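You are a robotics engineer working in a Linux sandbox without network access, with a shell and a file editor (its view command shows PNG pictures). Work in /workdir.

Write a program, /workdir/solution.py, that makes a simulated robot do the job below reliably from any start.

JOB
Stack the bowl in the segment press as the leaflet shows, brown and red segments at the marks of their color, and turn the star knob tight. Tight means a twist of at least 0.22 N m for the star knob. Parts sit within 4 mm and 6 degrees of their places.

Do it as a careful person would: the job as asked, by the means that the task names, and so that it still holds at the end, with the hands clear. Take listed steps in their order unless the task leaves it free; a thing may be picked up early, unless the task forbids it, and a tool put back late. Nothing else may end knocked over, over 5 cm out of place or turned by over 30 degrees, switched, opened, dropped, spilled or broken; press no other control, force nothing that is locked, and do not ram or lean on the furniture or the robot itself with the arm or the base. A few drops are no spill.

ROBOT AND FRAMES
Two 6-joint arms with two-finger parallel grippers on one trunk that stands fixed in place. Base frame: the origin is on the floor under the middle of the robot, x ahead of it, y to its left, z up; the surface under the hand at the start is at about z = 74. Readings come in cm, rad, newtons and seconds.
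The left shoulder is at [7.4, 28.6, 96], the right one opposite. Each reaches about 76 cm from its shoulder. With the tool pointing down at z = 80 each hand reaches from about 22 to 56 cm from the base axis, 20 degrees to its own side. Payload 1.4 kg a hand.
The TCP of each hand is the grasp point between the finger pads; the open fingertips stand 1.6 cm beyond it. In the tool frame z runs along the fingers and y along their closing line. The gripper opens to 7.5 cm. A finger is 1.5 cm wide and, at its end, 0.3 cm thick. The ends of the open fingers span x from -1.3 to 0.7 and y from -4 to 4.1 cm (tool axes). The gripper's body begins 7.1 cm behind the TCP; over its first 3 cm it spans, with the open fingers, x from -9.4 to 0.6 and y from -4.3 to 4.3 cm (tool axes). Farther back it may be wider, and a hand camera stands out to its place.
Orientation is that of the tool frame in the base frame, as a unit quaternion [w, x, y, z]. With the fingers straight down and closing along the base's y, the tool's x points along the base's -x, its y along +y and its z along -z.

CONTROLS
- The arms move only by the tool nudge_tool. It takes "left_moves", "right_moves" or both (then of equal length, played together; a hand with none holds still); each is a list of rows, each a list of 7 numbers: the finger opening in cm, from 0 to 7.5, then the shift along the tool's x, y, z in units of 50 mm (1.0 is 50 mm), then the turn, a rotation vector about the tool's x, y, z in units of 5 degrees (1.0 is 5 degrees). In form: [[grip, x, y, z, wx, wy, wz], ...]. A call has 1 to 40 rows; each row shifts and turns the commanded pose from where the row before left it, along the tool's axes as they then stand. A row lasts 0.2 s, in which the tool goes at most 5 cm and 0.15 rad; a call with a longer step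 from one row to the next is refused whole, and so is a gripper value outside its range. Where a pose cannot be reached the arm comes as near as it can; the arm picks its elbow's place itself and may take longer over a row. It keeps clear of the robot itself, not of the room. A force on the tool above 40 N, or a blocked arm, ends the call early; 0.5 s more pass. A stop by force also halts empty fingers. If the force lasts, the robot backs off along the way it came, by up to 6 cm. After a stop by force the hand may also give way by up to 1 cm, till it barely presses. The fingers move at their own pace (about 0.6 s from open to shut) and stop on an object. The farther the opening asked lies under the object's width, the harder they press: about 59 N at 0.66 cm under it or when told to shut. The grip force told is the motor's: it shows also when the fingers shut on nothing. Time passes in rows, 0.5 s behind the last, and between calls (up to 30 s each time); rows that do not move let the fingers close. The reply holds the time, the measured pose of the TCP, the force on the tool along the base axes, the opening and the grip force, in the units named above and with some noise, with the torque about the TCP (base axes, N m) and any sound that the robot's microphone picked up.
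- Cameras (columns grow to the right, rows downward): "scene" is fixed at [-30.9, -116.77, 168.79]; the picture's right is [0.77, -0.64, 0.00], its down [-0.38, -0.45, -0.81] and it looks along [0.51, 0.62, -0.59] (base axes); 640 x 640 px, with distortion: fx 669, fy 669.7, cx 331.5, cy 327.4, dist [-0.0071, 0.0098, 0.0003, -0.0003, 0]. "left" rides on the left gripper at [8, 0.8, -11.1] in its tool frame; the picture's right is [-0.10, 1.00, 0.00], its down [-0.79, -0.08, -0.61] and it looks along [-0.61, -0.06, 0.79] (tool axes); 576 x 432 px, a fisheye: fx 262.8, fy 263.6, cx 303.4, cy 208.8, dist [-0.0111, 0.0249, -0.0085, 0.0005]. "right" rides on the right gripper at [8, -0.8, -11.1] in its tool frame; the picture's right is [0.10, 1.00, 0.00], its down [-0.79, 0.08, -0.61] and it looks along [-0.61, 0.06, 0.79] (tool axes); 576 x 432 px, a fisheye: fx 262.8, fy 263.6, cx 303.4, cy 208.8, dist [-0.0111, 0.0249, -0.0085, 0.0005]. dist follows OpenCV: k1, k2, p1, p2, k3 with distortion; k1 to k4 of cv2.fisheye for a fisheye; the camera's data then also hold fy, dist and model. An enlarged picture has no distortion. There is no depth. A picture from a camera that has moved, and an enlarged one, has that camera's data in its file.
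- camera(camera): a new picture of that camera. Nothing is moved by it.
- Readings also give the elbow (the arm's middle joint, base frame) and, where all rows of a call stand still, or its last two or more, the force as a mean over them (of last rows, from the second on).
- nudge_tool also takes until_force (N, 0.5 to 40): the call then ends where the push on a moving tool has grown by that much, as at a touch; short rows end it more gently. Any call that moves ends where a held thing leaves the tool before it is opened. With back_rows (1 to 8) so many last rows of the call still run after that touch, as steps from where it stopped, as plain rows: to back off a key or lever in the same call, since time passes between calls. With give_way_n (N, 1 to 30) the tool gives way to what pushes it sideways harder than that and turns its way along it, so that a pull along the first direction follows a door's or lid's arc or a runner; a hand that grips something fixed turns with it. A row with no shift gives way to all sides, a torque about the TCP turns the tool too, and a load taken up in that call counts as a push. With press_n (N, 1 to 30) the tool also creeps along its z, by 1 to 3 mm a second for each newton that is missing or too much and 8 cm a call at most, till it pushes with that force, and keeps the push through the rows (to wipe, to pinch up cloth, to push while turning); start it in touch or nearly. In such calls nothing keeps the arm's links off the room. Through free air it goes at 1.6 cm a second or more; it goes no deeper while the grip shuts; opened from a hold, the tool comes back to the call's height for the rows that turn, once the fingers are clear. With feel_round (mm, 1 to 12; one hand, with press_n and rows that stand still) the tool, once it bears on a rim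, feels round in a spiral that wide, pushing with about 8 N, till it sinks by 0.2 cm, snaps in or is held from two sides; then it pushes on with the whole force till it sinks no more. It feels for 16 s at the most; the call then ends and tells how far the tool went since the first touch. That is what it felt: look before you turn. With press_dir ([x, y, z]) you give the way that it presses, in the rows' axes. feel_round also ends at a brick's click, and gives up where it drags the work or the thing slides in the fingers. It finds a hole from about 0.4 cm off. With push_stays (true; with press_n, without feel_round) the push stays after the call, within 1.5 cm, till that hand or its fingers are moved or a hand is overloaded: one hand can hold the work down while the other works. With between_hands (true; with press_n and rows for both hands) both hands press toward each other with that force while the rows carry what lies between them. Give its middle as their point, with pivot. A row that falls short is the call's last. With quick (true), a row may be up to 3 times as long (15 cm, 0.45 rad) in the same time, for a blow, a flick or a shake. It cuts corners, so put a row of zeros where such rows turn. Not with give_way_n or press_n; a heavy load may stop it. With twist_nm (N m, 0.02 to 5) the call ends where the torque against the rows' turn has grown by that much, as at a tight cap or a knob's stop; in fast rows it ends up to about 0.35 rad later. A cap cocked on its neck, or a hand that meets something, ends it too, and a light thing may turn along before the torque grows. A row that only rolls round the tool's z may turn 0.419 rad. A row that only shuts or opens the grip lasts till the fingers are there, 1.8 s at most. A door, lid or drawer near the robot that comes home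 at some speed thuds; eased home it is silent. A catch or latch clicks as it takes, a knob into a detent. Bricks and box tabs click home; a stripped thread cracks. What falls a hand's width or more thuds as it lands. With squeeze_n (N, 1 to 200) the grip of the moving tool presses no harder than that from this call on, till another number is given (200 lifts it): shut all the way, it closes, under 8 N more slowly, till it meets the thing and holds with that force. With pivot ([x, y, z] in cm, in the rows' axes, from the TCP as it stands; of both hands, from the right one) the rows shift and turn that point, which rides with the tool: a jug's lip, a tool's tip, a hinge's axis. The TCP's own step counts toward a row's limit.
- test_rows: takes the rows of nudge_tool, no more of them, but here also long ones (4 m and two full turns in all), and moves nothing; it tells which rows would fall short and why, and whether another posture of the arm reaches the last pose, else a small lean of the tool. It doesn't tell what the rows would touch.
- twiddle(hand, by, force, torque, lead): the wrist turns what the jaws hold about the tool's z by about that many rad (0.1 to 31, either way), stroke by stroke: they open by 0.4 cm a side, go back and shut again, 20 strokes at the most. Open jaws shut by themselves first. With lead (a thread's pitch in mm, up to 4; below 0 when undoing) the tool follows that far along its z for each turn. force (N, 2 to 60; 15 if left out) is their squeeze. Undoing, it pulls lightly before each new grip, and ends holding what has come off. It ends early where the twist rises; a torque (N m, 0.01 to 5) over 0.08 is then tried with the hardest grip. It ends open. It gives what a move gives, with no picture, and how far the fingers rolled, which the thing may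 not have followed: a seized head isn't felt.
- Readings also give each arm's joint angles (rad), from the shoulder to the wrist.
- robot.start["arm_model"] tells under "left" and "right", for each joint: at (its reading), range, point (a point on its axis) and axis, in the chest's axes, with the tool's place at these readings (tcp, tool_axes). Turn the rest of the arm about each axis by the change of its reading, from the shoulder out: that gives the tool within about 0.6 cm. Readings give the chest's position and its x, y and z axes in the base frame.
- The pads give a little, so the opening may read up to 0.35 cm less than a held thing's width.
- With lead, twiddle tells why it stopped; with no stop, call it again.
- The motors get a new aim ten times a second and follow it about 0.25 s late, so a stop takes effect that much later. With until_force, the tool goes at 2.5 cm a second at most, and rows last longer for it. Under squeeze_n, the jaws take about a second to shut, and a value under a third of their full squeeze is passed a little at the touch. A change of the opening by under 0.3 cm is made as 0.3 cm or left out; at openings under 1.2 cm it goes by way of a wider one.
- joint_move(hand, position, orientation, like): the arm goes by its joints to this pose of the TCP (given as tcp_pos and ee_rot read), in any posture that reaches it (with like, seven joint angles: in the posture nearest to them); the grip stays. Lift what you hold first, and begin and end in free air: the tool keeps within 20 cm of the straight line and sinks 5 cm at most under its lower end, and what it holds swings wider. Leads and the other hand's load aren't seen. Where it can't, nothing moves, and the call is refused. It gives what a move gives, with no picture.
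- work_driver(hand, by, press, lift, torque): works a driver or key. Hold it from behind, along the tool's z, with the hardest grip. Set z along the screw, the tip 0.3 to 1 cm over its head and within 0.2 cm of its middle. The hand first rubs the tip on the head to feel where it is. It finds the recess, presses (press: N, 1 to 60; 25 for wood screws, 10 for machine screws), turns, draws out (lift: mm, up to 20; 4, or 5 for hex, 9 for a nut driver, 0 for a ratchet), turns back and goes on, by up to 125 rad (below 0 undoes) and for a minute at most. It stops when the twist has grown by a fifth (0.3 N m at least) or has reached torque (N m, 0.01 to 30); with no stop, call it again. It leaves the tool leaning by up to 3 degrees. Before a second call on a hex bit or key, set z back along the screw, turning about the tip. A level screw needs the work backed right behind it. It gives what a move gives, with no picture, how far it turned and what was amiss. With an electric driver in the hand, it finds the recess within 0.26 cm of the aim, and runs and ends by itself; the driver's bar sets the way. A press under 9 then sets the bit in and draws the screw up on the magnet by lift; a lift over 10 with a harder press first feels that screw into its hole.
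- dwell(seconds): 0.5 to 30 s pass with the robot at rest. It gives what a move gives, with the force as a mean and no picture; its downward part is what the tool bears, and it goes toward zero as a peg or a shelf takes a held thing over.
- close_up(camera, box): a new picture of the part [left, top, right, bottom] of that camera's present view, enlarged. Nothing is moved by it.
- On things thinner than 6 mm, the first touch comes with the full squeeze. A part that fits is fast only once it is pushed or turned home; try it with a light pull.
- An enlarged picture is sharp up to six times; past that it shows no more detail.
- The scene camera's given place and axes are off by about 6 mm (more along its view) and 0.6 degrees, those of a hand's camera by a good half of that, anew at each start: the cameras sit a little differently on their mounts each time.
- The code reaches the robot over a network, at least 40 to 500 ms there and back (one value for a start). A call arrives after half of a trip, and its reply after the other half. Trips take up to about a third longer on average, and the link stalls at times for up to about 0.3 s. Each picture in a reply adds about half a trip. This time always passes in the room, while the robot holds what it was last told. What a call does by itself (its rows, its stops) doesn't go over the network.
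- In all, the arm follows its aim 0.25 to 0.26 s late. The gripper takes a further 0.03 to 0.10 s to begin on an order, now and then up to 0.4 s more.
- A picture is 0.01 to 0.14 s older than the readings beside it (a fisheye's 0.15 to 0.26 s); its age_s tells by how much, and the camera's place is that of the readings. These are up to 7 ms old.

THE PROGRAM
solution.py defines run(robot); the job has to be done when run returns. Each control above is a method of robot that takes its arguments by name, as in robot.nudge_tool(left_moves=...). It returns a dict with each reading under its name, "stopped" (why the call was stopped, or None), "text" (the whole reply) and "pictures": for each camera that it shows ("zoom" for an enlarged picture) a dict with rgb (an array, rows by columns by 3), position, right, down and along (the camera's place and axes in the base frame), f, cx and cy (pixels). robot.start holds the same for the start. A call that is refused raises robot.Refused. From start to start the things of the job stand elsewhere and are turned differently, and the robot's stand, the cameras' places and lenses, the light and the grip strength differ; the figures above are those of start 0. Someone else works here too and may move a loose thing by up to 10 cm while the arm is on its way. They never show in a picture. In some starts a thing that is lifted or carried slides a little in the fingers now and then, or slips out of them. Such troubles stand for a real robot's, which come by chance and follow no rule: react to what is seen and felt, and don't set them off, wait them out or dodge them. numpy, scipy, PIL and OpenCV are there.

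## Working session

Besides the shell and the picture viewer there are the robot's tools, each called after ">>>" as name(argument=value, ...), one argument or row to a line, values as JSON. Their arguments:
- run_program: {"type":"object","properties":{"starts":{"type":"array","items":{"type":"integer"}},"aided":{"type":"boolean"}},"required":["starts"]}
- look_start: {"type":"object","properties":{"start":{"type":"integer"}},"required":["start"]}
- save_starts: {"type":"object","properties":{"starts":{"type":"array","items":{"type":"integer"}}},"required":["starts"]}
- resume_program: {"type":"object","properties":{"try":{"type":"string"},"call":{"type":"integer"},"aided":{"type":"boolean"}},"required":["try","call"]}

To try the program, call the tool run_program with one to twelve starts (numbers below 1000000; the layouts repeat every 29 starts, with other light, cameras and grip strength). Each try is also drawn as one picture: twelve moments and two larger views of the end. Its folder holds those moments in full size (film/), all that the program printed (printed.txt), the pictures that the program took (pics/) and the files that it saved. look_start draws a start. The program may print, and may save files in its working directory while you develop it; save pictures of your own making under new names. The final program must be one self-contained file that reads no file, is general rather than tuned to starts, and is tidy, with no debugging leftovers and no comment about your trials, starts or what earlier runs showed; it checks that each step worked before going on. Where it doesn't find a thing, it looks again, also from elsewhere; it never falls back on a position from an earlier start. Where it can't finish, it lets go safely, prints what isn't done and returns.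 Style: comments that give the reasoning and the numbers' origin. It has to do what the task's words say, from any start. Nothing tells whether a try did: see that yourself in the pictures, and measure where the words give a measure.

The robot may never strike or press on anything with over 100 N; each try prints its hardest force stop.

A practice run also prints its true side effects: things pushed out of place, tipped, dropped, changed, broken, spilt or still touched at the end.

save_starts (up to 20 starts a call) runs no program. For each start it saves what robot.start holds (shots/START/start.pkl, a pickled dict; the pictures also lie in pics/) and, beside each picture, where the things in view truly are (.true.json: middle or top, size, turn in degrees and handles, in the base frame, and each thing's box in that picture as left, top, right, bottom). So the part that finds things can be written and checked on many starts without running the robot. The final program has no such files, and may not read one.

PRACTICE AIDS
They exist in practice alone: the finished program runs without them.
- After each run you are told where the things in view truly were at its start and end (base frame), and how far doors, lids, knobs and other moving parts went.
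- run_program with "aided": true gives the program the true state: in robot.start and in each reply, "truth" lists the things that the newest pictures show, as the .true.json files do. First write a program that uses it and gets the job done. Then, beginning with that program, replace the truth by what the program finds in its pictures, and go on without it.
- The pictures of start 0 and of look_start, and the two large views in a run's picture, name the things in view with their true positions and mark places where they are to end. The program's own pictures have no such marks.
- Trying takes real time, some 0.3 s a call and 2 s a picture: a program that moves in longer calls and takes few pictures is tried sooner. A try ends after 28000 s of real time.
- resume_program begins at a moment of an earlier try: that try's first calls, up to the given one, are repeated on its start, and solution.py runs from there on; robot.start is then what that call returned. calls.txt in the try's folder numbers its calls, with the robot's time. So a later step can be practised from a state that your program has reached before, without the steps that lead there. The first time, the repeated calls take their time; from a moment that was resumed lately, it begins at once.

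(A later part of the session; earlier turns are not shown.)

```bash
cd /workdir/dev; cat src/40_chain.py src/45_hand.py src/50_arm.py
```

```text
# ---------------------------------------------------------------------------------------------
# Kinematics of one arm, from robot.start["arm_model"].
# ---------------------------------------------------------------------------------------------
JOINTS = [0, 1, 3, 4, 5, 6]  # the third of the seven readings belongs to no joint


def turns(axis, angles):
    """Rotation matrices about one axis, for many angles."""
    K = np.cross(np.eye(3), axis)
    angles = np.asarray(angles)[..., None, None]
    return np.eye(3) + np.sin(angles) * K + (1 - np.cos(angles)) * (K @ K)


def angle_about(axis, a, b):
    return np.arctan2(np.cross(a, b) @ axis, (a * b).sum(-1) - (a @ axis) * (b @ axis))


def apply(matrices, vectors):
    return np.einsum("...ij,...j->...i", matrices, vectors)


class Chain:
    """Base turn, three parallel pitch joints, wrist yaw and roll."""

    def __init__(self, start, side):
        model = start["arm_model"][side]
        chest = pose(Rotation.from_matrix(np.array(start["chest axes"]).T).as_matrix(), start["chest position"])
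        self.at = np.array(model["at"])[JOINTS]
        self.low, self.high = np.array(model["range"])[JOINTS].T
        self.points = carry(chest, np.array(model["point"])[JOINTS])
        self.axes = unit(np.array(model["axis"])[JOINTS]) @ chest[:3, :3].T
        self.tool = chest @ pose(Rotation.from_matrix(np.array(model["tool_axes"]).T).as_matrix(), model["tcp"])
        self.wrist = self.points[5] + self.axes[5] * ((self.points[4] - self.points[5]) @ self.axes[5])
        # The elbow stays bent by 20 degrees; nearer to straight, small steps would take large turns.
        self.bend = angle_about(self.axes[1], self.points[2] - self.points[1], self.points[3] - self.points[2])
        self.low[2] = self.at[2] - self.bend + 20 * DEG

    def links(self, q):
        """The motion of each link from where the model has it."""
        T, out = np.eye(4), []
        for point, axis, angle in zip(self.points, self.axes, q - self.at):
            R = turn(axis * angle)
            T = T @ pose(R, point - R @ point)
            out.append(T)
        return out

    def forward(self, q):
        return self.links(q)[-1] @ self.tool

    def joint_points(self, q):
        return np.array([carry(T, p) for T, p in zip(self.links(q), self.points)])

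    def balls(self, q):
        """The centres of balls of 4.5 cm radius that fill the forearm and the two wrist motors."""
        links, points = self.links(q), self.joint_points(q)
        motor = carry(links[3], self.points[4] + 3.3 * unit(self.points[4] - self.wrist))
        return np.vstack([np.linspace(points[2], points[3], 6), motor, carry(links[3], self.wrist)])

    def jacobian(self, q):
        links = self.links(q)
        axes = np.array([T[:3, :3] @ a for T, a in zip(links, self.axes)])
        levers = (links[-1] @ self.tool)[:3, 3] - [carry(T, p) for T, p in zip(links, self.points)]
        return np.vstack([np.cross(axes, levers).T, axes.T])

    def backward(self, tools):
        """The joint angles (elbow up) for one or many tool poses; not a number beyond the arm's length."""
        (a1, n, _, _, a5, a6), (p1, p2, p3, p4, _, _) = self.axes, self.points
        motion = np.asarray(tools) @ inverse(self.tool)
        wrist = apply(motion[..., :3, :3], self.wrist) + motion[..., :3, 3]
        t1 = angle_about(a1, self.wrist - p1, wrist - p1)
        undo = turns(a1, -t1)
        rest = undo @ motion[..., :3, :3]
        roll_axis = rest @ a6
        way = np.sign(n @ np.cross(a5, a6))
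        t5 = np.arcsin(np.clip(way * roll_axis @ n, -1, 1)) - np.arcsin(way * a6 @ n)
        pitch = angle_about(n, turns(a5, t5) @ a6, roll_axis)
        t6 = angle_about(a6, a5, turns(a5, -t5) @ turns(n, -pitch) @ rest @ a5)
        reach = p1 + apply(undo, wrist - p1) - turns(n, pitch) @ (self.wrist - p4) - p2
        upper, fore = p3 - p2, p4 - p3
        cosine = ((reach ** 2).sum(-1) - upper @ upper - fore @ fore) / (2 * norm(upper) * norm(fore))
        t3 = np.arccos(np.where(np.abs(cosine) < 1, cosine, np.nan)) - self.bend
        t2 = angle_about(n, upper + turns(n, t3) @ fore, reach)
        q = self.at + np.stack([t1, t2, t3, pitch - t2 - t3, t5, t6], -1)
        middle = (self.low + self.high) / 2
        return middle + wrap(q - middle)

    def leeway(self, q):
        """How far the joints are from the nearest end of a range."""
        return np.nan_to_num(np.minimum(q - self.low, self.high - q).min(-1), nan=-9.0)

    def nearest(self, tool, q, leeway):
        """Joint angles within the ranges that bring the TCP to its place, with the least lean of the tool."""
        weight = np.array([1, 1, 1, 2, 2, 2.0])
        for _ in range(25):
            miss, J = weight * gap(self.forward(q), tool), weight[:, None] * self.jacobian(q)
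            pull = J.T @ miss
            J[:, ((q <= self.low + leeway) & (pull < 0)) | ((q >= self.high - leeway) & (pull > 0))] = 0
            step = np.linalg.solve(J.T @ J + 0.5 * np.eye(6), J.T @ miss)
            q = np.clip(q + step * min(1, 0.3 / max(np.abs(step).max(), 1e-9)), self.low + leeway, self.high - leeway)
            if np.abs(step).max() < 1e-3:
                break
        return q


# ---------------------------------------------------------------------------------------------
# The gripper in its tool frame, from the data sheet and from pictures of it.
# ---------------------------------------------------------------------------------------------
TIP = 1.6
FINGER_FRONT = 0.62
# Sections of a finger: z, x of its back edge, and its inner and outer face's distance from the pad.
FINGER = [(TIP, -0.47, 0.0, 0.28), (0.2, -1.74, 0.01, 0.52), (-1.15, -2.97, 0.09, 0.75), (-4.05, -5.6, 0.1, 1.96),
          (-5.5, -9.4, 0.1, 2.45), (-7.1, -9.4, 0.1, 2.45)]


def finger_solids(opening):
    return [np.array([[x, side * (opening / 2 + y), z] for z, back, inner, outer in pair
                      for x in (back, FINGER_FRONT) for y in (inner, outer)])
            for side in (-1, 1) for pair in (FINGER[0:3:2], FINGER[2:4], FINGER[3:6:2], FINGER[4:6])]


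def finger_outline(opening):
    """The lines along which the hand's camera sees the fingers against the background."""
    line = [(-4.83, 0.22, -3.2), (-1.74, 0.01, 0.2), (-0.47, 0.01, TIP), (0.61, 0.01, TIP), (0.61, 0.278, TIP),
            (0.63, 0.754, -1.15), (0.63, 1.96, -4.05)]
    lines = [(np.array(line) + Y * opening / 2) * [1, side, 1] for side in (-1, 1)]
    edges = [(a, b, X, X, False) for points in lines for a, b in zip(points, points[1:])]
    return Shape(edges, [box(-9, 0, -4, 4, -10, -8)], spacing=0.1)


@functools.lru_cache(maxsize=None)
def hand_solids(tenths, side):
    """Fingers at an opening in mm, the body, the camera on its stalk, the roll motor and a socket."""
    camera = np.array([8, 0.8 if side == "left" else -0.8, -11.1])
    cube = box(-1.3, 1.3, -1.3, 1.3, -1.4, 1.3) @ turn(Y * 142 * DEG).T + camera
    stalk = [end + corner for end in ([-2, 0, -12.6], camera + [0.4, 0, -0.6])
             for corner in box(0, 0.1, -0.7, 0.7, -0.7, 0.7)]
    return Solids(finger_solids(tenths / 10) + [
        box(-9.5, 0.7, -4.4, 4.4, -9.4, -6.5), cube, stalk,
        prism_corners(regular(3.3, 8), -21, -9.4) - 4.4 * X, box(-9.5, -7, -2, 2, -12, -9.4)])


def hand(opening, side):
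    return hand_solids(int(round(10 * np.clip(opening, 0, 7.5))), side)
# ---------------------------------------------------------------------------------------------
# One arm: where it truly is, how it is moved, and its camera.
# ---------------------------------------------------------------------------------------------
class Arm:
    """Joint angles come in three sorts: aim is commanded, read is told, joints is what they truly are.

    errors, which the Gauge finds, holds six joint offsets, a shift of the whole arm, and for each joint the
    share of its lag (aim less read) by which its link lags further, unseen by the motor.
    """

    def __init__(self, robot, side):
        self.robot, self.side = robot, side
        self.chain = Chain(robot.start, side)
        self.errors, self.learnt = np.zeros(15), np.zeros((2, 6))
        self.note(robot.start)
        self.aim, self.grip, self.interrupted = self.read.copy(), 7.5, None
        self.lens = robot.start["pictures"][side]
        self.mount = inverse(self.read_pose) @ camera_pose(self.lens)
        self.foot = self.chain.points[0]
        self.grey = np.full(3, 140.0)  # the board's colour as this camera sees it, once that is measured

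    def note(self, reply):
        w, x, y, z = reply[self.side + "_ee_rot"]
        self.read_pose = pose(Rotation.from_quat([x, y, z, w]).as_matrix(), reply[self.side + "_tcp_pos"])
        # The TCP's pose is told more finely than the joint angles are, except with the arm stretched out.
        coarse, fine = np.array(reply[self.side + "_joint angles"])[JOINTS], self.chain.backward(self.read_pose)
        self.read = fine if np.abs(np.nan_to_num(fine) - coarse).max() < 0.004 else coarse
        self.opening, self.squeeze = reply[self.side + "_opening"], reply[self.side + "_gripper_force"]
        self.force = np.array(reply.get(self.side + "_mean force", reply[self.side + "_force"]))
        self.reply = reply

    def joints_at(self, read, aim):
        return read + self.errors[:6] - self.errors[9:] * (aim - read)

    @property
    def joints(self):
        return self.joints_at(self.read, self.aim)

    def tool_at(self, q):
        return shift(self.errors[6:9]) @ self.chain.forward(q)

    def joints_for(self, tools):
        return self.chain.backward(shift(-self.errors[6:9]) @ tools)

    def leeway(self, q):
        return self.chain.leeway(q - self.errors[:6])

    def nearest(self, tool, q):
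        """Joint angles near q that bring the TCP to a pose's place, leaning the tool where it has to."""
        return self.chain.nearest(shift(-self.errors[6:9]) @ tool, q, 0.13)

    @property
    def tool(self):
        return self.tool_at(self.joints)

    def camera_at(self, read, aim):
        return self.tool_at(self.joints_at(read, aim)) @ self.mount

    @property
    def camera(self):
        return self.tool @ self.mount

    def anchor(self, aim=None):
        """Make the commanded pose known: joint_move sets it outright, while rows only add to it."""
        aim = self.aim if aim is None else aim
        T = self.chain.forward(aim)
        x, y, z, w = Rotation.from_matrix(T[:3, :3]).as_quat().tolist()
        self.note(self.robot.joint_move(hand=self.side, position=T[:3, 3].tolist(), orientation=[w, x, y, z],
                                        like=np.insert(aim, 2, 0).tolist()))
        self.aim = aim

    def rows(self, aims, pace):
        """Rows through a chain of aims, at pace times the longest step allowed, easing in and out."""
        aims = np.array([self.aim] + list(aims))
        lengths = [0.0]
        for a, b in zip(aims, aims[1:]):
            steps = np.array([self.chain.jacobian(a + t * (b - a)) @ (b - a) for t in (0, 0.33, 0.67, 1)])
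            lengths.append(lengths[-1] + max(np.linalg.norm(steps[:, :3], axis=1).max() / 5,
                                             np.linalg.norm(steps[:, 3:], axis=1).max() / 0.15, 1e-6))
        whole = lengths[-1] / (0.93 * pace)
        weights = np.r_[0.5, np.ones(int(np.ceil(whole - 1.2))), 0.5, 0.2] if whole > 2 else np.ones(int(whole) + 1)
        rows, T = [], self.chain.forward(self.aim)
        for s in np.cumsum(weights) / weights.sum() * lengths[-1]:
            aim = np.array([np.interp(s, lengths, column) for column in aims.T])
            step = inverse(T) @ self.chain.forward(aim)
            rows.append((aim, np.r_[step[:3, 3] / 5, turn_vector(step[:3, :3]) / (5 * DEG)].tolist()))
            T = self.chain.forward(aim)
        return rows

    def play(self, rows, **options):
        """Send rows in calls of 40 at the most. Returns why the arm was stopped, if it was."""
        for first in range(0, len(rows), 40):
            batch = rows[first:first + 40]
            moves = [[float(self.grip)] + row for _, row in batch]
            self.note(self.robot.nudge_tool(**{self.side + "_moves": moves}, **options))
            self.aim = batch[-1][0]
            stopped = self.interrupted = self.reply["stopped"]
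            if stopped:
                self.anchor(self.read.copy())
                return stopped
        return None

    def lag(self, q, way):
        """The lag that friction leaves after moving that way; the shoulder's grows with the arm's reach."""
        points = self.chain.joint_points(q)
        friction = np.array([7.5, max(0.8 * norm((points[5] - points[1])[:2]) - 4, 6), 18, 19, 16, 14])
        return (friction * way + [0, -4, -2.5, 0, 0, 0]) / 1000 + np.where(way > 0, *self.learnt)

    def aim_for(self, q, ways):
        return q - self.errors[:6] + (1 + self.errors[9:]) * self.lag(q, ways)

    def follow(self, path, pace=0.7, still=2, free=True, **options):
        """Go through a list of true joint angles, leading each joint by its lag.

        After a move through free air, what the lags turned out to be is kept for the next small one.
        """
        aims, last, ways = [], self.joints, np.zeros(6)
        aim = np.clip(self.aim, self.aim_for(last, -np.ones(6)), self.aim_for(last, np.ones(6)))
        for q in path:
            moving = np.abs(q - last) > 0.0008
            ways = np.where(moving, np.sign(q - last), ways)
            aim = np.where(moving, self.aim_for(q, ways), aim)
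            aims.append(np.clip(aim, self.chain.low + 0.003, self.chain.high - 0.003))
            last = np.where(moving, q, last)
        far = np.abs(last - self.joints).max() > 0.25
        stopped = self.play(self.rows(aims, pace) + [(aims[-1], [0.0] * 6)] * still, **options)
        if free and not stopped:
            surprise = self.aim - self.read - self.lag(last, ways)
            self.learnt += 0.7 * surprise * [ways > 0, ways < 0]
            self.learnt = np.clip(self.learnt * (0.4 if far else 1), -0.012, 0.012)
        return stopped

    def glide(self, goal, pace=0.35, **options):
        """Move the tool along a straight line, leaning it where its pose cannot be reached."""
        start, path = self.tool, [self.joints]
        step = gap(start, goal)
        for share in np.linspace(0, 1, int(norm(step[:3]) / 2.5) + 2)[1:]:
            T = nudged(start, share * step)
            q = self.joints_for(T)
            path.append(q if self.leeway(q) > 0.02 else self.nearest(T, path[-1]))
        return self.follow(path[1:], pace, **options)

    def correct(self, goal, weights=(1, 1, 0.4, 4, 4, 4), point=None, pace=0.3, free=True):
        """One small move toward a pose, judged at a point that rides with the tool. Each joint that moves
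        misses by some mrad, the more so if it turns back, so few are moved. Returns whether any was."""
        q, lever = self.joints, np.eye(6)
        if point is not None:
            lever[:3, 3:] = np.cross(point - self.tool[:3, 3], np.eye(3))
        lever *= np.array(weights)[:, None]
        miss, J = lever @ gap(self.tool, goal), lever @ self.chain.jacobian(q)
        options = []
        for chosen in np.ndindex((2,) * 6):
            step = np.linalg.lstsq(J * chosen, miss, rcond=1e-6)[0]
            turning = np.sign(step) != np.sign(self.aim - self.read)
            scatter = np.linalg.norm(J, axis=0) * chosen * np.where(turning, 0.0025, 0.0012)
            if not any(chosen) or self.leeway(q + step) > 0.01:
                options.append((norm(miss - J @ step) ** 2 + norm(scatter) ** 2, chosen, step))
        _, chosen, step = min(options, key=lambda option: option[0])
        if any(chosen):
            self.follow([q + step], pace, free=free)
        return any(chosen)

    def settle(self, goal, within, tries=3):
        for _ in range(tries):
            miss = gap(self.tool, goal)
            if norm(miss * [1, 1, 1, 4, 4, 4]) < within or not self.correct(goal, (1, 1, 1, 4, 4, 4)):
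                break

    def feel(self, way, force, width):
        """Let the robot feel for a hole in a spiral of that width, pressing along a way."""
        self.note(self.robot.nudge_tool(
            **{self.side + "_moves": [[float(self.grip)] + [0.0] * 6] * 3}, press_n=force, feel_round=10 * width,
            press_dir=(way @ self.tool[:3, :3]).tolist()))
        self.anchor(self.read.copy())

    def set_grip(self, opening, **options):
        self.grip = opening
        return self.play([(self.aim, [0.0] * 6)], **options)

    def window(self, low, high):
        """An enlarged picture between two corners, given as slopes off the camera's axis."""
        f, centre, size = self.lens["f"], np.array([self.lens["cx"], self.lens["cy"]]), self.lens["rgb"].shape[1::-1]
        # The enlargement spans the box's corners after undistorting, so the box is found by iteration.
        # The lens is close enough to an ideal fisheye for that.
        box = np.arctan([low, high])
        for _ in range(12):
            corners = np.array([[x, y] for x in box[:, 0] for y in box[:, 1]])
            angles = np.maximum(np.linalg.norm(corners, axis=1, keepdims=True), 1e-6)
            slopes = corners * np.tan(np.minimum(angles, 1.4)) / angles
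            box = box + 0.7 * (np.arctan([low, high]) - np.arctan([slopes.min(0), slopes.max(0)]))
            box = np.clip(box, -centre / f, (size - centre) / f)
        reply = self.robot.close_up(camera=self.side, box=(centre + f * box).ravel().tolist())
        picture = reply["pictures"]["zoom"]
        view = View(picture["rgb"], picture["f"], [picture["cx"], picture["cy"]], self.camera, self.grey)
        view.blind = cv2.dilate(view.silhouette(hand(self.opening, self.side), self.tool, 9), np.ones((7, 7)))
        view.arm, view.readings = self, (self.read, self.aim)
        return view

    def look_round(self):
        """A wide picture of what lies under and round the fingers."""
        return self.window([-0.68, -1.0], [0.68, 0.36])

    def look(self, points, least=0.2):
        """An enlarged picture of some points."""
        local = carry(inverse(self.camera), points)
        slopes = np.clip(local[:, :2] / np.maximum(local[:, 2:], 1), [-1.5, -1.05], [1.5, 0.4])
        middle, half = (slopes.min(0) + slopes.max(0)) / 2, max(np.ptp(slopes, axis=0).max(), least) / 2
        return self.window(middle - half, middle + half)

    def find_mount(self):
        """Find how the camera sits on the hand from the outline of the fingers, which must be empty."""
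        view = self.window([-0.55, -0.55], [0.55, 0.55])
        view.pose, view.blind = self.mount, np.zeros_like(view.blind)
        shape, spread = finger_outline(self.opening), [0.5, 0.3, 0.5, 0.005, 0.005, 0.005]
        fit = max((fit_edges(view, shape, T, spread, 20, prior=np.eye(4))
                   for T in slide_onto_edges(view, shape, np.eye(4), 0.7)), key=lambda fit: fit.match)
        if fit.match > 0.7:
            self.mount = inverse(fit.pose) @ self.mount
        return fit.match > 0.7


class Gauge:
    """A Kalman filter over the errors of both arms and the press's x, y and yaw, fed with views of the press."""

    def __init__(self, arms):
        # Offsets that add up to the stated 2 to 6 degrees; the first joint has by far the most play.
        mean = [0, 0, -0.015, -0.015, 0, 0, -0.6, 0, 0.3, 0.33, 0.04, 0.03, 0.08, 0.08, 0.1]
        spread = [0.015, 0.01, 0.015, 0.04, 0.035, 0.045, 1.2, 0.4, 0.3, 0.1, 0.03, 0.03, 0.06, 0.06, 0.06]
        self.arms, self.state = arms, np.r_[mean, mean, 0, 0, 0]
        self.covariance = np.diag(np.square(np.r_[spread, spread, 1, 1, 1]))
        for number, arm in enumerate(arms):
            arm.errors = self.state[15 * number:15 * number + 15]

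    @property
    def press(self):
        return pose(turn(Z * self.state[32]), [self.state[30], self.state[31], BOARD])

    def forget_press(self, T):
        self.state[30:] = T[0, 3], T[1, 3], yaw_of(T)
        self.covariance[30:], self.covariance[:, 30:] = 0, 0
        self.covariance[30:, 30:] = np.diag([25, 25, 0.1])

    def update(self, arm, view, fit):
        """Take in a fit of the press to a view that the arm has just taken; both move to the new camera pose."""
        seen, first = inverse(view.pose) @ fit.pose, 15 * self.arms.index(arm)
        for may_have_moved in (False, True):
            T = arm.camera @ seen
            lever = np.eye(6)
            lever[:3, 3:] = np.cross(T[:3, 3] - arm.tool[:3, 3], np.eye(3))
            J = lever @ arm.chain.jacobian(arm.joints)
            H = np.zeros((6, 33))
            H[:, first:first + 15] = np.c_[J, np.eye(6)[:, :3], -J * (arm.aim - arm.read)]
            H[[0, 1, 5], [30, 31, 32]] = -1
            # What this model of an arm leaves unexplained is about 0.8 mm and 0.2 degrees at the tool.
            noise = lever @ np.diag([0.08 ** 2] * 3 + [0.0035 ** 2] * 3) @ lever.T
            noise += np.linalg.inv(fit.information + 1e-3 * np.eye(6))
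            miss, weight = gap(T, self.press), np.linalg.inv(H @ self.covariance @ H.T + noise)
            if may_have_moved or miss @ weight @ miss < 60:
                break
            self.forget_press(T)
        if miss @ weight @ miss < 100:
            gain = self.covariance @ H.T @ weight
            self.state += gain @ miss
            self.covariance -= gain @ H @ self.covariance
        view.pose, fit.pose = arm.camera, arm.camera @ seen
```

```bash
cd /workdir/dev; cat src/55_room.py src/60_plan.py; cat hook.py opt_rod.py build.py
```

```text
# ---------------------------------------------------------------------------------------------
# What stands where, and ways through it.
# ---------------------------------------------------------------------------------------------
FIXED = np.eye(4)
TABLE_TOP = Solids([box(-20, 130, -130, 130, TABLE - 10, TABLE)])
# The shelf that carries the arms, the mast behind it, and the two turrets.
TRUNK = Solids([box(-8, 16.3, -44, 44, 80, 92.3), box(-10, 1, -6, 6, 92, 180),
                *(prism_corners(regular(6.5, 8), 92, 103) + [6, y, 0] for y in (-30, 30))])
# Until the table has been seen, the hands keep above the press's rod and before the leaflet.
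UNSEEN = Solids([box(16, 130, -130, 130, TABLE, 92.5), box(60, 130, -130, 130, 92, 102)])
# Behind the board stand a tray and the leaflet, which leans back by 22 degrees.
BEHIND = Solids([[[x, y, z] for y in (-60, 60) for x, z in ((-0.3, 2.5), (8.5, 26), (40, 26), (40, 2.5))]])


class Thing:
    """A part and where it was last seen. One that sits in the press has a seat, its pose on the press."""

    def __init__(self, kind, T):
        self.kind, self.pose, self.seat = kind, T, None
        self.lost, self.hunted, self.failures = T is None, False, 0

    @property
    def body(self):
        return self.kind.solids, self.pose


class Room:
    def __init__(self, arms):
        self.arms, self.things, self.press, self.ground = arms, [], None, None

    def move_press(self, T):
        self.press = T
        for thing in self.things:
            if thing.seat is not None:
                thing.pose = T @ thing.seat

    def bodies(self, but=None):
        return [(PRESS.solids, self.press)] + [t.body for t in self.things if t is not but and not t.lost]

    def obstacles(self, but=None):
        if self.ground is None:
            return [(TRUNK, FIXED), (UNSEEN, FIXED)]
        ground = self.ground
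        # A part that lies behind the board shows that there is room for it.
        back = 0 if but is None else carry(inverse(ground.pose), but.pose[:3, 3])[0] + 3
        behind = ground.pose @ shift(X * max(ground.half[0], back))
        return [(ground.solids, ground.pose), *self.bodies(but), (TABLE_TOP, FIXED), (TRUNK, FIXED), (BEHIND, behind)]

    def clearance(self, arm, q, opening, obstacles, most, held=None, enough=-np.inf):
        """The least distance of the arm, and of what it holds, from the obstacles; it stops under enough."""
        tool, balls = arm.tool_at(q), arm.chain.balls(q) + arm.errors[6:9]
        movers = [(hand(opening, arm.side), tool)] + ([(held[0], tool @ inverse(held[1]))] if held else [])
        for solids, T in obstacles:
            if solids.radius > 9:
                most = min(most, solids.distance(carry(inverse(T), balls)).min() - 4.5)
            for mover in movers:
                most = apart((solids, T), mover, most)
            if most < enough:
                break
        return most

    def route(self, arm, goal, opening, thing=None, grip=None):
        """A list of joint angles that ends with the goal, or None. With a grip, the arm holds the thing."""
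        held = None if grip is None else (thing.kind.solids, grip)
        other = self.arms[1 - self.arms.index(arm)]
        obstacles = self.obstacles(thing if held else None) + [(hand(other.opening, other.side), other.tool)]
        start, margin = arm.joints, 2.2  # the arm cuts corners by about 1 cm, and things are known to 1 cm
        ends = [(arm.tool_at(q)[:3, 3], self.clearance(arm, q, opening, obstacles, margin, held))
                for q in (start, goal)]

        def free(a, b):
            count = int(np.abs(b - a) @ [50, 50, 45, 25, 20, 13] / 2.5) + 2
            for t in sorted(np.linspace(0, 1, count), key=lambda t: (7.7 * t + 0.15) % 1):
                q = a + t * (b - a)
                place = arm.tool_at(q)[:3, 3]
                need = min(margin, *(least - 0.15 + 0.2 * norm(place - end) for end, least in ends))
                if self.clearance(arm, q, opening, obstacles, margin, held, need) < need:
                    return False
            return True

        def raised(q, height):
            T = arm.tool_at(q)
            return q if T[2, 3] > height else arm.nearest(shift(Z * (height - T[2, 3])) @ T, q)

        if free(start, goal):
            return [goal]
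        for height in (85, 88, 92, 96, 100, 105):
            up, down = raised(start, height), raised(goal, height)
            for way in ([up, goal], [down, goal], [up, down, goal]):
                if all(free(a, b) for a, b in zip([start] + way, way)):
                    return way
        # Otherwise a tree of short legs grows from each end until the two see each other.
        random, trees = np.random.default_rng(0), [[[start]], [[goal]]]
        for attempt in range(240):
            tree, opposite = trees[attempt % 2], trees[1 - attempt % 2]
            way = tree[random.integers(len(tree))]
            q = way[-1] + random.normal(size=6) * [0.2, 0.15, 0.2, 0.3, 0.2, 0.5] * random.uniform(0.3, 1.5)
            q = raised(q, arm.tool_at(way[-1])[2, 3])
            if arm.leeway(q) > 0.04 and free(way[-1], q):
                tree.append(way + [q])
                nearest = min(opposite, key=lambda other_way: norm(other_way[-1] - q))
                if free(q, nearest[-1]):
                    first, second = (nearest, tree[-1]) if attempt % 2 else (tree[-1], nearest)
                    return first[1:] + second[::-1]
        return None

    def free_spots(self, thing, count=14):
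        """Places on the board, spread out, at which a part can be put down."""
        ground, radius = self.ground, thing.kind.radius
        spots = carry(ground.pose, [[x, y, 0] for x in np.arange(-18, 18, 1.5) for y in np.arange(-42, 42, 1.5)])
        room = np.minimum(PRESS.solids.distance(carry(inverse(self.press), spots + Z)), 2 - ground.outside(spots))
        for solids, T in self.bodies(thing)[1:]:
            room = np.minimum(room, np.linalg.norm((spots - T[:3, 3])[:, :2], axis=1) - 0.9 * solids.radius)
        room -= radius
        reach = np.sort([np.linalg.norm((spots - arm.foot)[:, :2], axis=1) for arm in self.arms], 0)
        # Roomy places that both arms reach come first.
        merit = np.minimum(room, 4.5) - 0.1 * np.maximum(reach[1] - 45, 0) - 0.2 * np.maximum(reach[0] - 42, 0)
        merit[(room < 1.2) | (ground.outside(spots) > -0.6 * radius - 1.5)] = -np.inf
        chosen = []
        while len(chosen) < count and merit.max() > -np.inf:
            chosen.append(spots[merit.argmax()])
            merit[np.linalg.norm(spots - chosen[-1], axis=1) < 6] = -np.inf
        return chosen
# ---------------------------------------------------------------------------------------------
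# Planning grips. A part may have to be put down on its way, to be turned over or to change hands.
# ---------------------------------------------------------------------------------------------
ANGLES = 72  # directions from which the fingers come, round the closing line
HOVER = 4.5  # from this much higher, the hand's camera sees a part past the fingertips
CARRY_COST = 10


class Seat:
    """A place in the press. A part arrives at the height arrival over it, and is last aimed at the height gate."""

    def __init__(self, kind, bottom, radius=0.0, angle=0.0, rim=ROD_TOP):
        self.kind, self.thing = kind, None
        self.pose = spin(Z * angle) @ shift([radius, 0, bottom + kind.half])
        self.gate, self.on_rod = rim - bottom + 0.35, rim == ROD_TOP
        self.play = 0.15 if kind in RINGS else 0.05
        self.arrival = HOVER if radius else ROD_TOP - bottom + 1.6


@functools.lru_cache(maxsize=None)
def grips_of(kind, pinch):
    """The tool's poses in the part's frame by way round and angle, and whether only the pads touch it there."""
    point, closing = np.array(pinch.point), np.array(pinch.closing)
    first = unit(np.cross(closing, np.cross(-Z if abs(closing[2]) < 0.9 else X, closing)))
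    grips, fair = np.zeros((2, ANGLES, 4, 4)), np.zeros((2, ANGLES), bool)
    for side, angle in np.ndindex(2, ANGLES):
        y, z = closing * (1 - 2 * side), turn(closing * angle * 2 * np.pi / ANGLES) @ first
        grips[side, angle] = grip = pose(np.array([np.cross(y, z), y, z]).T, point + (pinch.depth - TIP) * z)
        fair[side, angle] = all(apart((hand(pinch.width + wider, "left"), grip), (kind.solids, FIXED), 1) > 0.05
                                for wider in (0.3, 1.8))
    return grips, fair


def skewed(pinch):
    """Pinches that meet the faces 13 degrees askew. They hold well enough to bring a part to a better place."""
    closing = np.array(pinch.closing)
    across = np.cross(closing, Z if abs(closing[2]) < 0.9 else X)
    return [pinch._replace(closing=tuple(turn(13 * DEG * axis) @ closing), width=pinch.width + 0.4, cost=pinch.cost + 6)
            for axis in (across, -across, np.cross(across, closing), np.cross(closing, across))]


def approach(kind, T, tool):
    """The shift from a grip to where the fingers are clear of the part: upward, but along the pads."""
    way = unit(Z - tool[2, 1] * tool[:3, 1])
    top = (carry(T, kind.shape.corners) @ way).max()
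    return way * max(HOVER, top - carry(tool, Z * TIP) @ way + 2.0)


def posture_costs(arms, tools, lift, floor):
    """What speaks against each tool pose, for each arm: lean, and joints near their ends there or a lift higher."""
    costs = np.full((len(arms), *tools.shape[:-2]), np.inf, np.float32)
    extremes = np.array([[-0.47, 0, TIP], [0.62, 0, TIP], [-9.4, 0, -5.5], [9.8, 0, -11], [8.2, 0, -9.3]])
    lowest = (tools[..., 2, :3] @ extremes.T).min(-1) + tools[..., 2, 3]
    fair = (tools[..., 2, 2] < -np.cos(63 * DEG)) & (lowest > floor + 0.1)
    low = tools[fair]
    lean = np.arccos(np.minimum(-low[:, 2, 2], 1))
    for arm, cost in zip(arms, costs):
        if len(low) and np.linalg.norm(low[:, :2, 3] - arm.foot[:2], axis=1).min() < 74:
            leeway = arm.leeway(arm.joints_for(np.array([low, shift(Z * lift) @ low]))).min(0)
            strain = 2.5 * (lean / (30 * DEG)) ** 2 + 4 * np.maximum(1 - leeway / 0.25, 0)
            cost[fair] = np.where(leeway > 0.06, strain, np.inf)
    return costs


class Plan:
    """The first carry on the cheapest way of a thing to one of some seats; its cost is infinite if there is none.

    Places are where it lies, the seats, and rests on free spots. Postures are costed for all of them at once; the
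    slower test for collisions is made only along the way that seems best, until a way passes.
    effort 0 allows one carry only, 1 detours, 2 also skewed pinches and less room round the fingers.
    held is the plan by which the thing has been picked up already; with aside, it has to be put down first.
    """

    def __init__(self, room, thing, seats, effort, held=None, aside=False):
        self.room, self.thing, self.seats, self.effort, kind = room, thing, seats, effort, thing.kind
        self.obstacles, self.first = room.obstacles(thing), 1 + len(seats)
        self.pinches = kind.pinches + [other for pinch in kind.pinches for other in skewed(pinch)
                                       if effort == 2 and pinch.cost < 10]
        if held:
            self.pinches.append(held.pinch._replace(point=tuple(carry(held.grip, Z * (TIP - held.pinch.depth))),
                                                    closing=tuple(held.grip[:3, 1])))
        grips, fair = map(np.array, zip(*(grips_of(kind, pinch) for pinch in self.pinches)))
        self.grips = kind.symmetries @ grips[:, :, :, None]
        stands = [shift(spot) @ T for spot in room.free_spots(thing, 18 - 5 * effort)
                  for T in orientations(kind, False, kind.stands)[::1 + (kind.folds == 1)]] if effort else []
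        self.places = np.array([thing.pose] + [room.press @ seat.pose for seat in seats] + stands)
        lifts = [HOVER] + [seat.arrival for seat in seats] + [HOVER] * len(stands)
        costs = np.stack([posture_costs(room.arms, T @ self.grips, lift, BOARD if number else TABLE)
                          for number, (T, lift) in enumerate(zip(self.places, lifts))], 1)
        fair[-1] |= bool(held)
        costs += np.where(fair, np.array([pinch.cost / 2 for pinch in self.pinches])[:, None, None], np.inf)[..., None]
        for end in (thing.pose, room.press):  # short carries are better
            costs[:, self.first:].T[...] += 0.02 * np.linalg.norm((self.places - end)[self.first:, :2, 3], axis=1)[:, None]
        costs[:, 1:self.first, len(kind.pinches):len(self.pinches) - bool(held and not aside)] = np.inf
        if kind is KNOB:  # it is turned in the grip in which it arrives
            costs[:, 1:self.first, self.grips[..., 2, 2] > -0.995] = np.inf
        passed = set()
        if held:
            angle = int((grips[-1, 0, :, :3, 2] @ held.grip[:3, 2]).argmax())
            station = room.arms.index(held.arm), 0, len(self.pinches) - 1, 0, angle, 0
            costs[:, 0], costs[:, 1:self.first, -1, :, np.arange(ANGLES) != angle] = np.inf, np.inf
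            costs[station] = 0
            passed.add(station)
        self.cost = np.inf
        self.choose(costs, passed)

    def choose(self, costs, passed):
        least = costs.min(-1)
        for _ in range(150):
            cost, stations = self.cheapest(least)
            stations = [(*station, int(costs[station].argmin())) for station in stations]
            doubtful = [station for station in stations if station not in passed]
            for arm, place, pinch, side, angle, symmetry in doubtful:
                # Neighbours of a grip that fails are likely to be tried next, so they are tested right away.
                for step in sorted(range(-4, 5), key=abs):
                    station = arm, place, pinch, side, (angle + step) % ANGLES, symmetry
                    if station not in passed and costs[station] < np.inf:
                        if self.fits(station):
                            passed.add(station)
                            break
                        costs[station] = np.inf
                        least[station[:-1]] = costs[station[:-1]].min()
            if all(station in passed for station in stations):
                break
        if stations and all(station in passed for station in stations):
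            pick, put = stations[:2]
            self.cost, self.arm, self.pinch = cost, self.room.arms[pick[0]], self.pinches[pick[2]]
            self.grip, self.seat = self.grips[pick[2:]], self.seat_at(put[1])
            self.tool = self.places[put[1]] @ self.grips[put[2:]]  # where the part is to be let go
            self.target = self.tool @ inverse(self.grip)

    def cheapest(self, least):
        """The least total cost, and the stations on that way: (arm, place, pinch, way round, angle)."""
        first, slack = self.first, self.thing.kind.slack * ANGLES // 360
        tilts = np.arange(-slack, slack + 1)
        puts = least.copy()
        for tilt in tilts:
            np.minimum(puts[:, first:], np.roll(least[:, first:], -tilt, -1) + 0.4 * abs(int(tilt)), puts[:, first:])
        to_go = np.full(len(self.places), np.inf, np.float32)
        for _ in range(4 if len(self.places) > first else 1):
            to_go[0], to_go[1:first] = np.inf, 0
            onward = puts + to_go[:, None, None, None]
            totals = least + onward.min(1, keepdims=True)
            to_go = CARRY_COST + totals.min((0, 2, 3, 4))
        place, stations = 0, []
        while to_go[0] < np.inf and not 0 < place < first:
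            arm, pinch, side, angle = map(int, np.unravel_index(totals[:, place].argmin(), totals[:, place].shape))
            stations.append((arm, place, pinch, side, angle))
            place = int(onward[arm, :, pinch, side, angle].argmin())
            if place >= first:
                angles = (angle + tilts) % ANGLES
                angle = int(angles[(least[arm, place, pinch, side, angles] + 0.4 * np.abs(tilts)).argmin()])
            stations.append((arm, place, pinch, side, angle))
        return float(to_go[0]), stations

    def seat_at(self, place):
        return self.seats[place - 1] if 0 < place < self.first else None

    def fits(self, station):
        arm, place, pinch = station[:3]
        return self.is_clear(self.room.arms[arm], self.places[place], self.grips[station[2:]],
                             self.pinches[pinch].width, self.seat_at(place))

    def spare(self, seat=None):
        """How much wider than the part the fingers open, and how far they keep from other things."""
        return (0.7, 0.08) if seat or self.effort == 2 else (1.8, 0.27)

    def is_clear(self, arm, T, grip, width, seat=None):
        """Whether the open hand can come to a grip of the part at T, and leave it."""
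        tool, (wider, margin) = T @ grip, self.spare(seat)
        away = Z * seat.arrival if seat else approach(self.thing.kind, T, tool)
        for share in np.linspace(0, 1, int(norm(away) / 2) + 1):
            q, need = arm.joints_for(shift(share * away) @ tool), margin + 0.02 * share * norm(away)
            if arm.leeway(q) < 0.04 or self.room.clearance(arm, q, width + wider, self.obstacles, 1, None, need) < need:
                return False
        return True
import pickle, time, traceback, os, io, sys
np.set_printoptions(suppress=True,linewidth=200,precision=1)
LOG=[]; NZ=[0]; JOB=[None]; TRACE=open('trace.txt','w'); T0=time.process_time(); W0=time.time(); W=[W0]; CALLS=[0]; TRUTH=[None]
RESUME=globals().get('RESUME'); CAP=globals().get('CAP',2100)
def now(): return max(a.reply['t'] for a in JOB[0].arms) if JOB[0] else 0
def say(*a): print(f'{now():6.1f} z{NZ[0]-1}',*[np.round(x,2) if isinstance(x,float) else x for x in a],file=TRACE,flush=True)
def save_log(): pickle.dump(LOG,open('log.pkl','wb'))
def state(a): return dict(side=a.side,aim=a.aim.copy(),read=a.read.copy(),errors=a.errors.copy(),opening=a.opening,grip=a.grip,force=a.force,torque=a.reply[a.side+'_torque'],mount=a.mount.copy(),t=a.reply['t'],grey=a.grey.copy(),tool=a.tool,learnt=a.learnt.copy())
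def wrapm(cls,name):
    def deco(f):
        old=getattr(cls,name); setattr(cls,name,lambda self,*a,**k:f(old,self,*a,**k))
    return deco
MM=[10,10,10,57,57,57]
class Spy:
    def __init__(self,robot): self.robot=robot; self.start=robot.start; self.Refused=robot.Refused
    def __getattr__(self,name):
        f=getattr(self.robot,name)
        def call(**k):
            if CALLS[1:]==[]: CALLS.append(0); r=f(**k); CALLS[0]+=1; W[0]=time.time(); return r
            if time.time()-W[0]>CAP: raise Stuck('dev: wall time')
            CALLS[0]+=1; r=f(**k); t=r.get('text','')
            if 'truth' in r: TRUTH[0]=r['truth']
            extra=' '.join(l for l in t.split('\n') if not l.startswith(('left','right','chest','t:')))
            if r.get('stopped') or name in('twiddle','work_driver') or 'feel_round' in k or any(w in t for w in('short','cannot','sound','thud','reach','click')): say('   !!',name,extra.replace('; the commanded pose is now the measured one','')[:500])
            return r
        return call
@wrapm(Arm,'play')
def _(old,self,rows,**o):
    before=state(self); out=old(self,rows,**o)
    LOG.append(dict(state(self),what='play',before=before,aims=np.array([r[0] for r in rows]),stopped=out,options=o,mode=MODE[0]))
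    return out
MODE=[None]
@wrapm(Arm,'follow')
def _(old,self,path,*a,**k):
    MODE[0]=dict(free=k.get('free',True),goal=path[-1].copy(),start=self.joints,n=len(path)); out=old(self,path,*a,**k); MODE[0]=None; return out
@wrapm(Arm,'window')
def _(old,self,low,high):
    v=old(self,low,high); v.number=NZ[0]; NZ[0]+=1
    LOG.append(dict(state(self),what='view',zoom=v.number,pose=v.pose.copy(),low=low,high=high,truth=TRUTH[0],press=JOB[0] and JOB[0].room.press)); return v
def notefit(what,view,kind,fit,**k):
    if fit.pose is not None: LOG.append(dict(what='fit',tag=what,zoom=view.number,kind=kind,pose=inverse(view.pose)@fit.pose,match=fit.match,score=fit.score,count=fit.count,**k))
@wrapm(Arm,'find_mount')
def _(old,self):
    m=self.mount.copy(); ok=old(self); say('mount',self.side,ok,gap(m,self.mount)*[10,10,10,1000,1000,1000]); return ok
@wrapm(Gauge,'update')
def _(old,self,arm,view,fit):
    e=gap(fit.pose,self.press); old(self,arm,view,fit); notefit('press',view,'press',fit)
    if fit.match<.55 or (JOB[0].room.ground is not None and norm(e[:3])>.6): say('   press',arm.side,fit.match,fit.count,e*MM)
@wrapm(Lookout,'see_press')
def _(old,self,*a):
    T=old(self,*a)
    if T is None: say('   PRESS NOT SEEN')
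    return T
@wrapm(Lookout,'see_held')
def _(old,self,view,plan,doubt):
    g=plan.grip; fit=old(self,view,plan,doubt); notefit('held',view,plan.thing.kind.name,fit); loose=doubt==-1
    A,B=inverse(g),inverse(plan.grip); d=gap(A,B)*MM
    if loose or np.abs(d).max()>.8 or fit.match<.5: say('   held',fit.match,fit.count,d,'open',plan.arm.opening)
    return fit
@wrapm(Lookout,'refit')
def _(old,self,view,thing,careful):
    fit=old(self,view,thing,careful); notefit('rest',view,thing.kind.name,fit); d=gap(thing.pose,thing.kind.like(fit.pose,thing.pose))*MM
    if careful or fit.score<.6 or np.abs(d).max()>15: say('   refit','TARGET' if careful else '',thing.kind.name,thing.pose[:3,3],fit.score,d)
    return fit
@wrapm(Lookout,'hunt')
def _(old,self,thing):
    say('HUNT',thing.kind.name,None if thing.pose is None else thing.pose[:3,3]); old(self,thing); say('  ->',thing.lost or thing.pose[:3,3])
def tilt_of(T): return round(float(np.degrees(np.arccos(min(1,abs(T[2,2]))))))
@wrapm(Lookout,'prepare')
def _(old,self):
    JOB[0]=self
    if RESUME: return load_state(self)
    old(self); say('press',self.room.press[:3,3],yaw_of(self.room.press)/DEG,'board',self.room.ground.pose[:2,3],self.room.ground.half)
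    say('map',' '.join(f"{t.kind.name[0]}{t.kind.name.split()[-1][0]}"+('LOST' if t.lost else f"{t.pose[:2,3].round().astype(int)}t{tilt_of(t.pose)}") for t in self.room.things))
KINDS={k.name:k for k in STOCK}
def dump_state(job):
    room=job.room; seats=[s for step in job.steps for s in step]
    arms=[{k:(v if k!='reply' else {n:x for n,x in v.items() if n!='pictures'}) for k,v in a.__dict__.items() if k not in('robot','chain','errors','lens')} for a in job.arms]
    things=[dict(t.__dict__,kind=t.kind.name,at=[i for i,s in enumerate(seats) if s.thing is t]) for t in room.things]
    g=room.ground
    pickle.dump(dict(arms=arms,things=things,press=room.press,gauge=(job.gauge.state,job.gauge.covariance),ground=dict(pose=g.pose,half=g.half,corners=g.corners,field=g.field.corners,solids=g.solids.corners)),open(f'state_{CALLS[0]}.pkl','wb'))
def load_state(job):
    d=pickle.loads(RESUME['state']) if isinstance(RESUME,dict) else RESUME; room=job.room; seats=[s for step in job.steps for s in step]
    for a,s in zip(job.arms,d['arms']): a.__dict__.update(s)
    job.gauge.state[:]=d['gauge'][0]; job.gauge.covariance=d['gauge'][1]; room.press=d['press']
    room.ground=g=Ground.__new__(Ground); g.__dict__.update(d['ground']); g.field=Solids(g.field); g.solids=Solids(g.solids)
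    for s in d['things']:
        t=Thing(KINDS[s['kind']],None); t.__dict__.update({k:v for k,v in s.items() if k not in('kind','at')}); room.things.append(t)
        for i in s['at']: seats[i].thing=t
def lean(T): return round(float(np.degrees(np.arccos(min(1,-T[2,2])))))
def tell(p): return f'{p.arm.side} -> '+(f'seat {yaw_of(p.seat.pose)/DEG:.0f}' if p.seat else f'{p.target[:2,3]} t{tilt_of(p.target)}')+f' effort {p.effort} lean {lean(p.tool)}'
@wrapm(Job,'choose')
def _(old,self,seats):
    if max(t.failures for t in self.room.things)>4.5: raise Stuck('dev: too many failures')
    save_log(); dump_state(self); c=CALLS[0]; p=old(self,seats); t=p.thing
    say(f'PLAN [call {c}] {t.kind.name} {t.pose[:3,3]} t{tilt_of(t.pose)} lean {lean(t.pose@p.grip)} pinch {p.pinches.index(p.pinch)} {tell(p)} cost {p.cost:.0f} cpu {time.process_time()-T0:.0f} wall {time.time()-W0:.0f}'); return p
@wrapm(Job,'replan')
def _(old,self,plan,aside):
    say('REPLAN',aside); old(self,plan,aside); say('  ->',tell(plan))
@wrapm(Job,'pick')
def _(old,self,plan):
    ok=old(self,plan)
    if not ok: say('PICK FAILED',plan.arm.opening)
    return ok
@wrapm(Job,'inspect')
def _(old,self,*a):
    try: return old(self,*a)
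    except Slipped: say('SLIPPED',a[0].arm.opening,a[0].arm.tool[:3,3]); raise
@wrapm(Room,'route')
def _(old,self,arm,goal,*a):
    w=old(self,arm,goal,*a)
    if w is None: say('   NO ROUTE',arm.side,arm.tool[:3,3],arm.tool_at(goal)[:3,3])
    return w
_run=run
def run(robot):
    spy=Spy(robot)
    if RESUME: spy.start=pickle.loads(RESUME['start']); CALLS[0]=RESUME['call']
    pickle.dump({k:v for k,v in spy.start.items()},open('start.pkl','wb'))
    try: _run(spy)
    except Exception: say(traceback.format_exc()); print(traceback.format_exc()[-400:])
    save_log(); say('END cpu',time.process_time()-T0,'wall',time.time()-W0)
import os
CAP=700
def leaflet(): return [[Seat(SPIDER, 3.3, angle=60 * DEG)],[Seat(DISC, 10.55)], [Seat(WASHER, 13.55)], [Seat(KNOB, 15.7)]]
def _tighten(self,plan):
    arm=plan.arm; K=[None]
    def st(tag): say(tag,'tool',(inverse(self.room.press)@arm.tool)[:3,3]*10,'q6',arm.read[5],'lag',(arm.aim-arm.read)*1000,'open',arm.opening,arm.squeeze,arm.force,np.array(arm.reply[arm.side+'_torque'])*100)
    def look(tag):
        v=arm.look_round(); press=self.see_press(arm,v,plan.thing); press=self.room.press if press is None else press
        fits=[fit_edges(v,KNOB.shape,press@spin(Z*a*DEG)@shift(Z*z),[.05,.05,.4,.02,.02,.3],10) for a in range(0,60,15) for z in (16.3,16.7,17.1)]
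        f=max(fits,key=lambda f:f.match); notefit('rest',v,KNOB.name,f); K[0]=inverse(press)@f.pose
        say(tag,'knob',K[0][:3,3]*10,'yaw',yaw_of(K[0])/DEG%60,f.match,'press yaw',yaw_of(press)/DEG,press[:2,3])
    def tool(roll,dz=0):
        c=self.room.press[:3,3]; b=np.arctan2(*(c-arm.foot)[1::-1])
        return pose(turn(Z*(b-sign*roll))@DOWN,c+Z*(K[0][2,3]+1.45+dz))
    def sweep(a,b,dz,pace,**o):
        return arm.follow([arm.joints_for(tool(r,dz)) for r in np.linspace(a,b,int(abs(b-a)/.15)+2)[1:]],pace,**o)
    look('before'); sign=1
    say('q6 of roll .5',arm.joints_for(tool(.5))[5])
    roll=arm.joints[5]; st('start')
    for i in range(12):
        rs=np.linspace(roll,1.57,4)
        for a,b in zip(rs,rs[1:]):
            sweep(a,b,-.1,.6,free=False); st('  turned')
            if abs(arm.aim-arm.read)[5]>.06: break
        else:
            arm.set_grip(6.0); sweep(1.57,-1.57,0,1); look('back'); arm.settle(tool(-1.57),.12); st('ready'); arm.set_grip(0.,squeeze_n=12); st('shut'); roll=-1.57
            continue
        break
    arm.set_grip(6.0); sweep(arm.joints[5],-.3,0,1); look('back'); arm.settle(tool(-.3),.12); st('ready'); arm.set_grip(0.,squeeze_n=40); st('shut'); roll=-.3
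    for i in range(20):
        sweep(roll,roll+.025,0,.3,free=False); roll+=.025; st('  fine')
        if abs(arm.reply[arm.side+'_torque'][2])>.6: break
    arm.set_grip(6.0); st('open'); look('end'); arm.glide(shift(Z*4)@arm.tool); look('end')
    raise Stuck('experiment over')
Job.tighten=_tighten
"""python3 dev/build.py [extra dev files]: concatenates src/ (+ dev files) into solution.py"""
import glob,sys
parts=[open(p).read() for p in sorted(glob.glob('/workdir/dev/src/*.py'))]+[open('/workdir/dev/'+p).read() for p in sys.argv[1:]]
text='\n\n\n'.join(p.strip('\n') for p in parts)+'\n'
compile(text,'solution.py','exec'); open('/workdir/solution.py','w').write(text); print(text.count('\n'),'lines')
```

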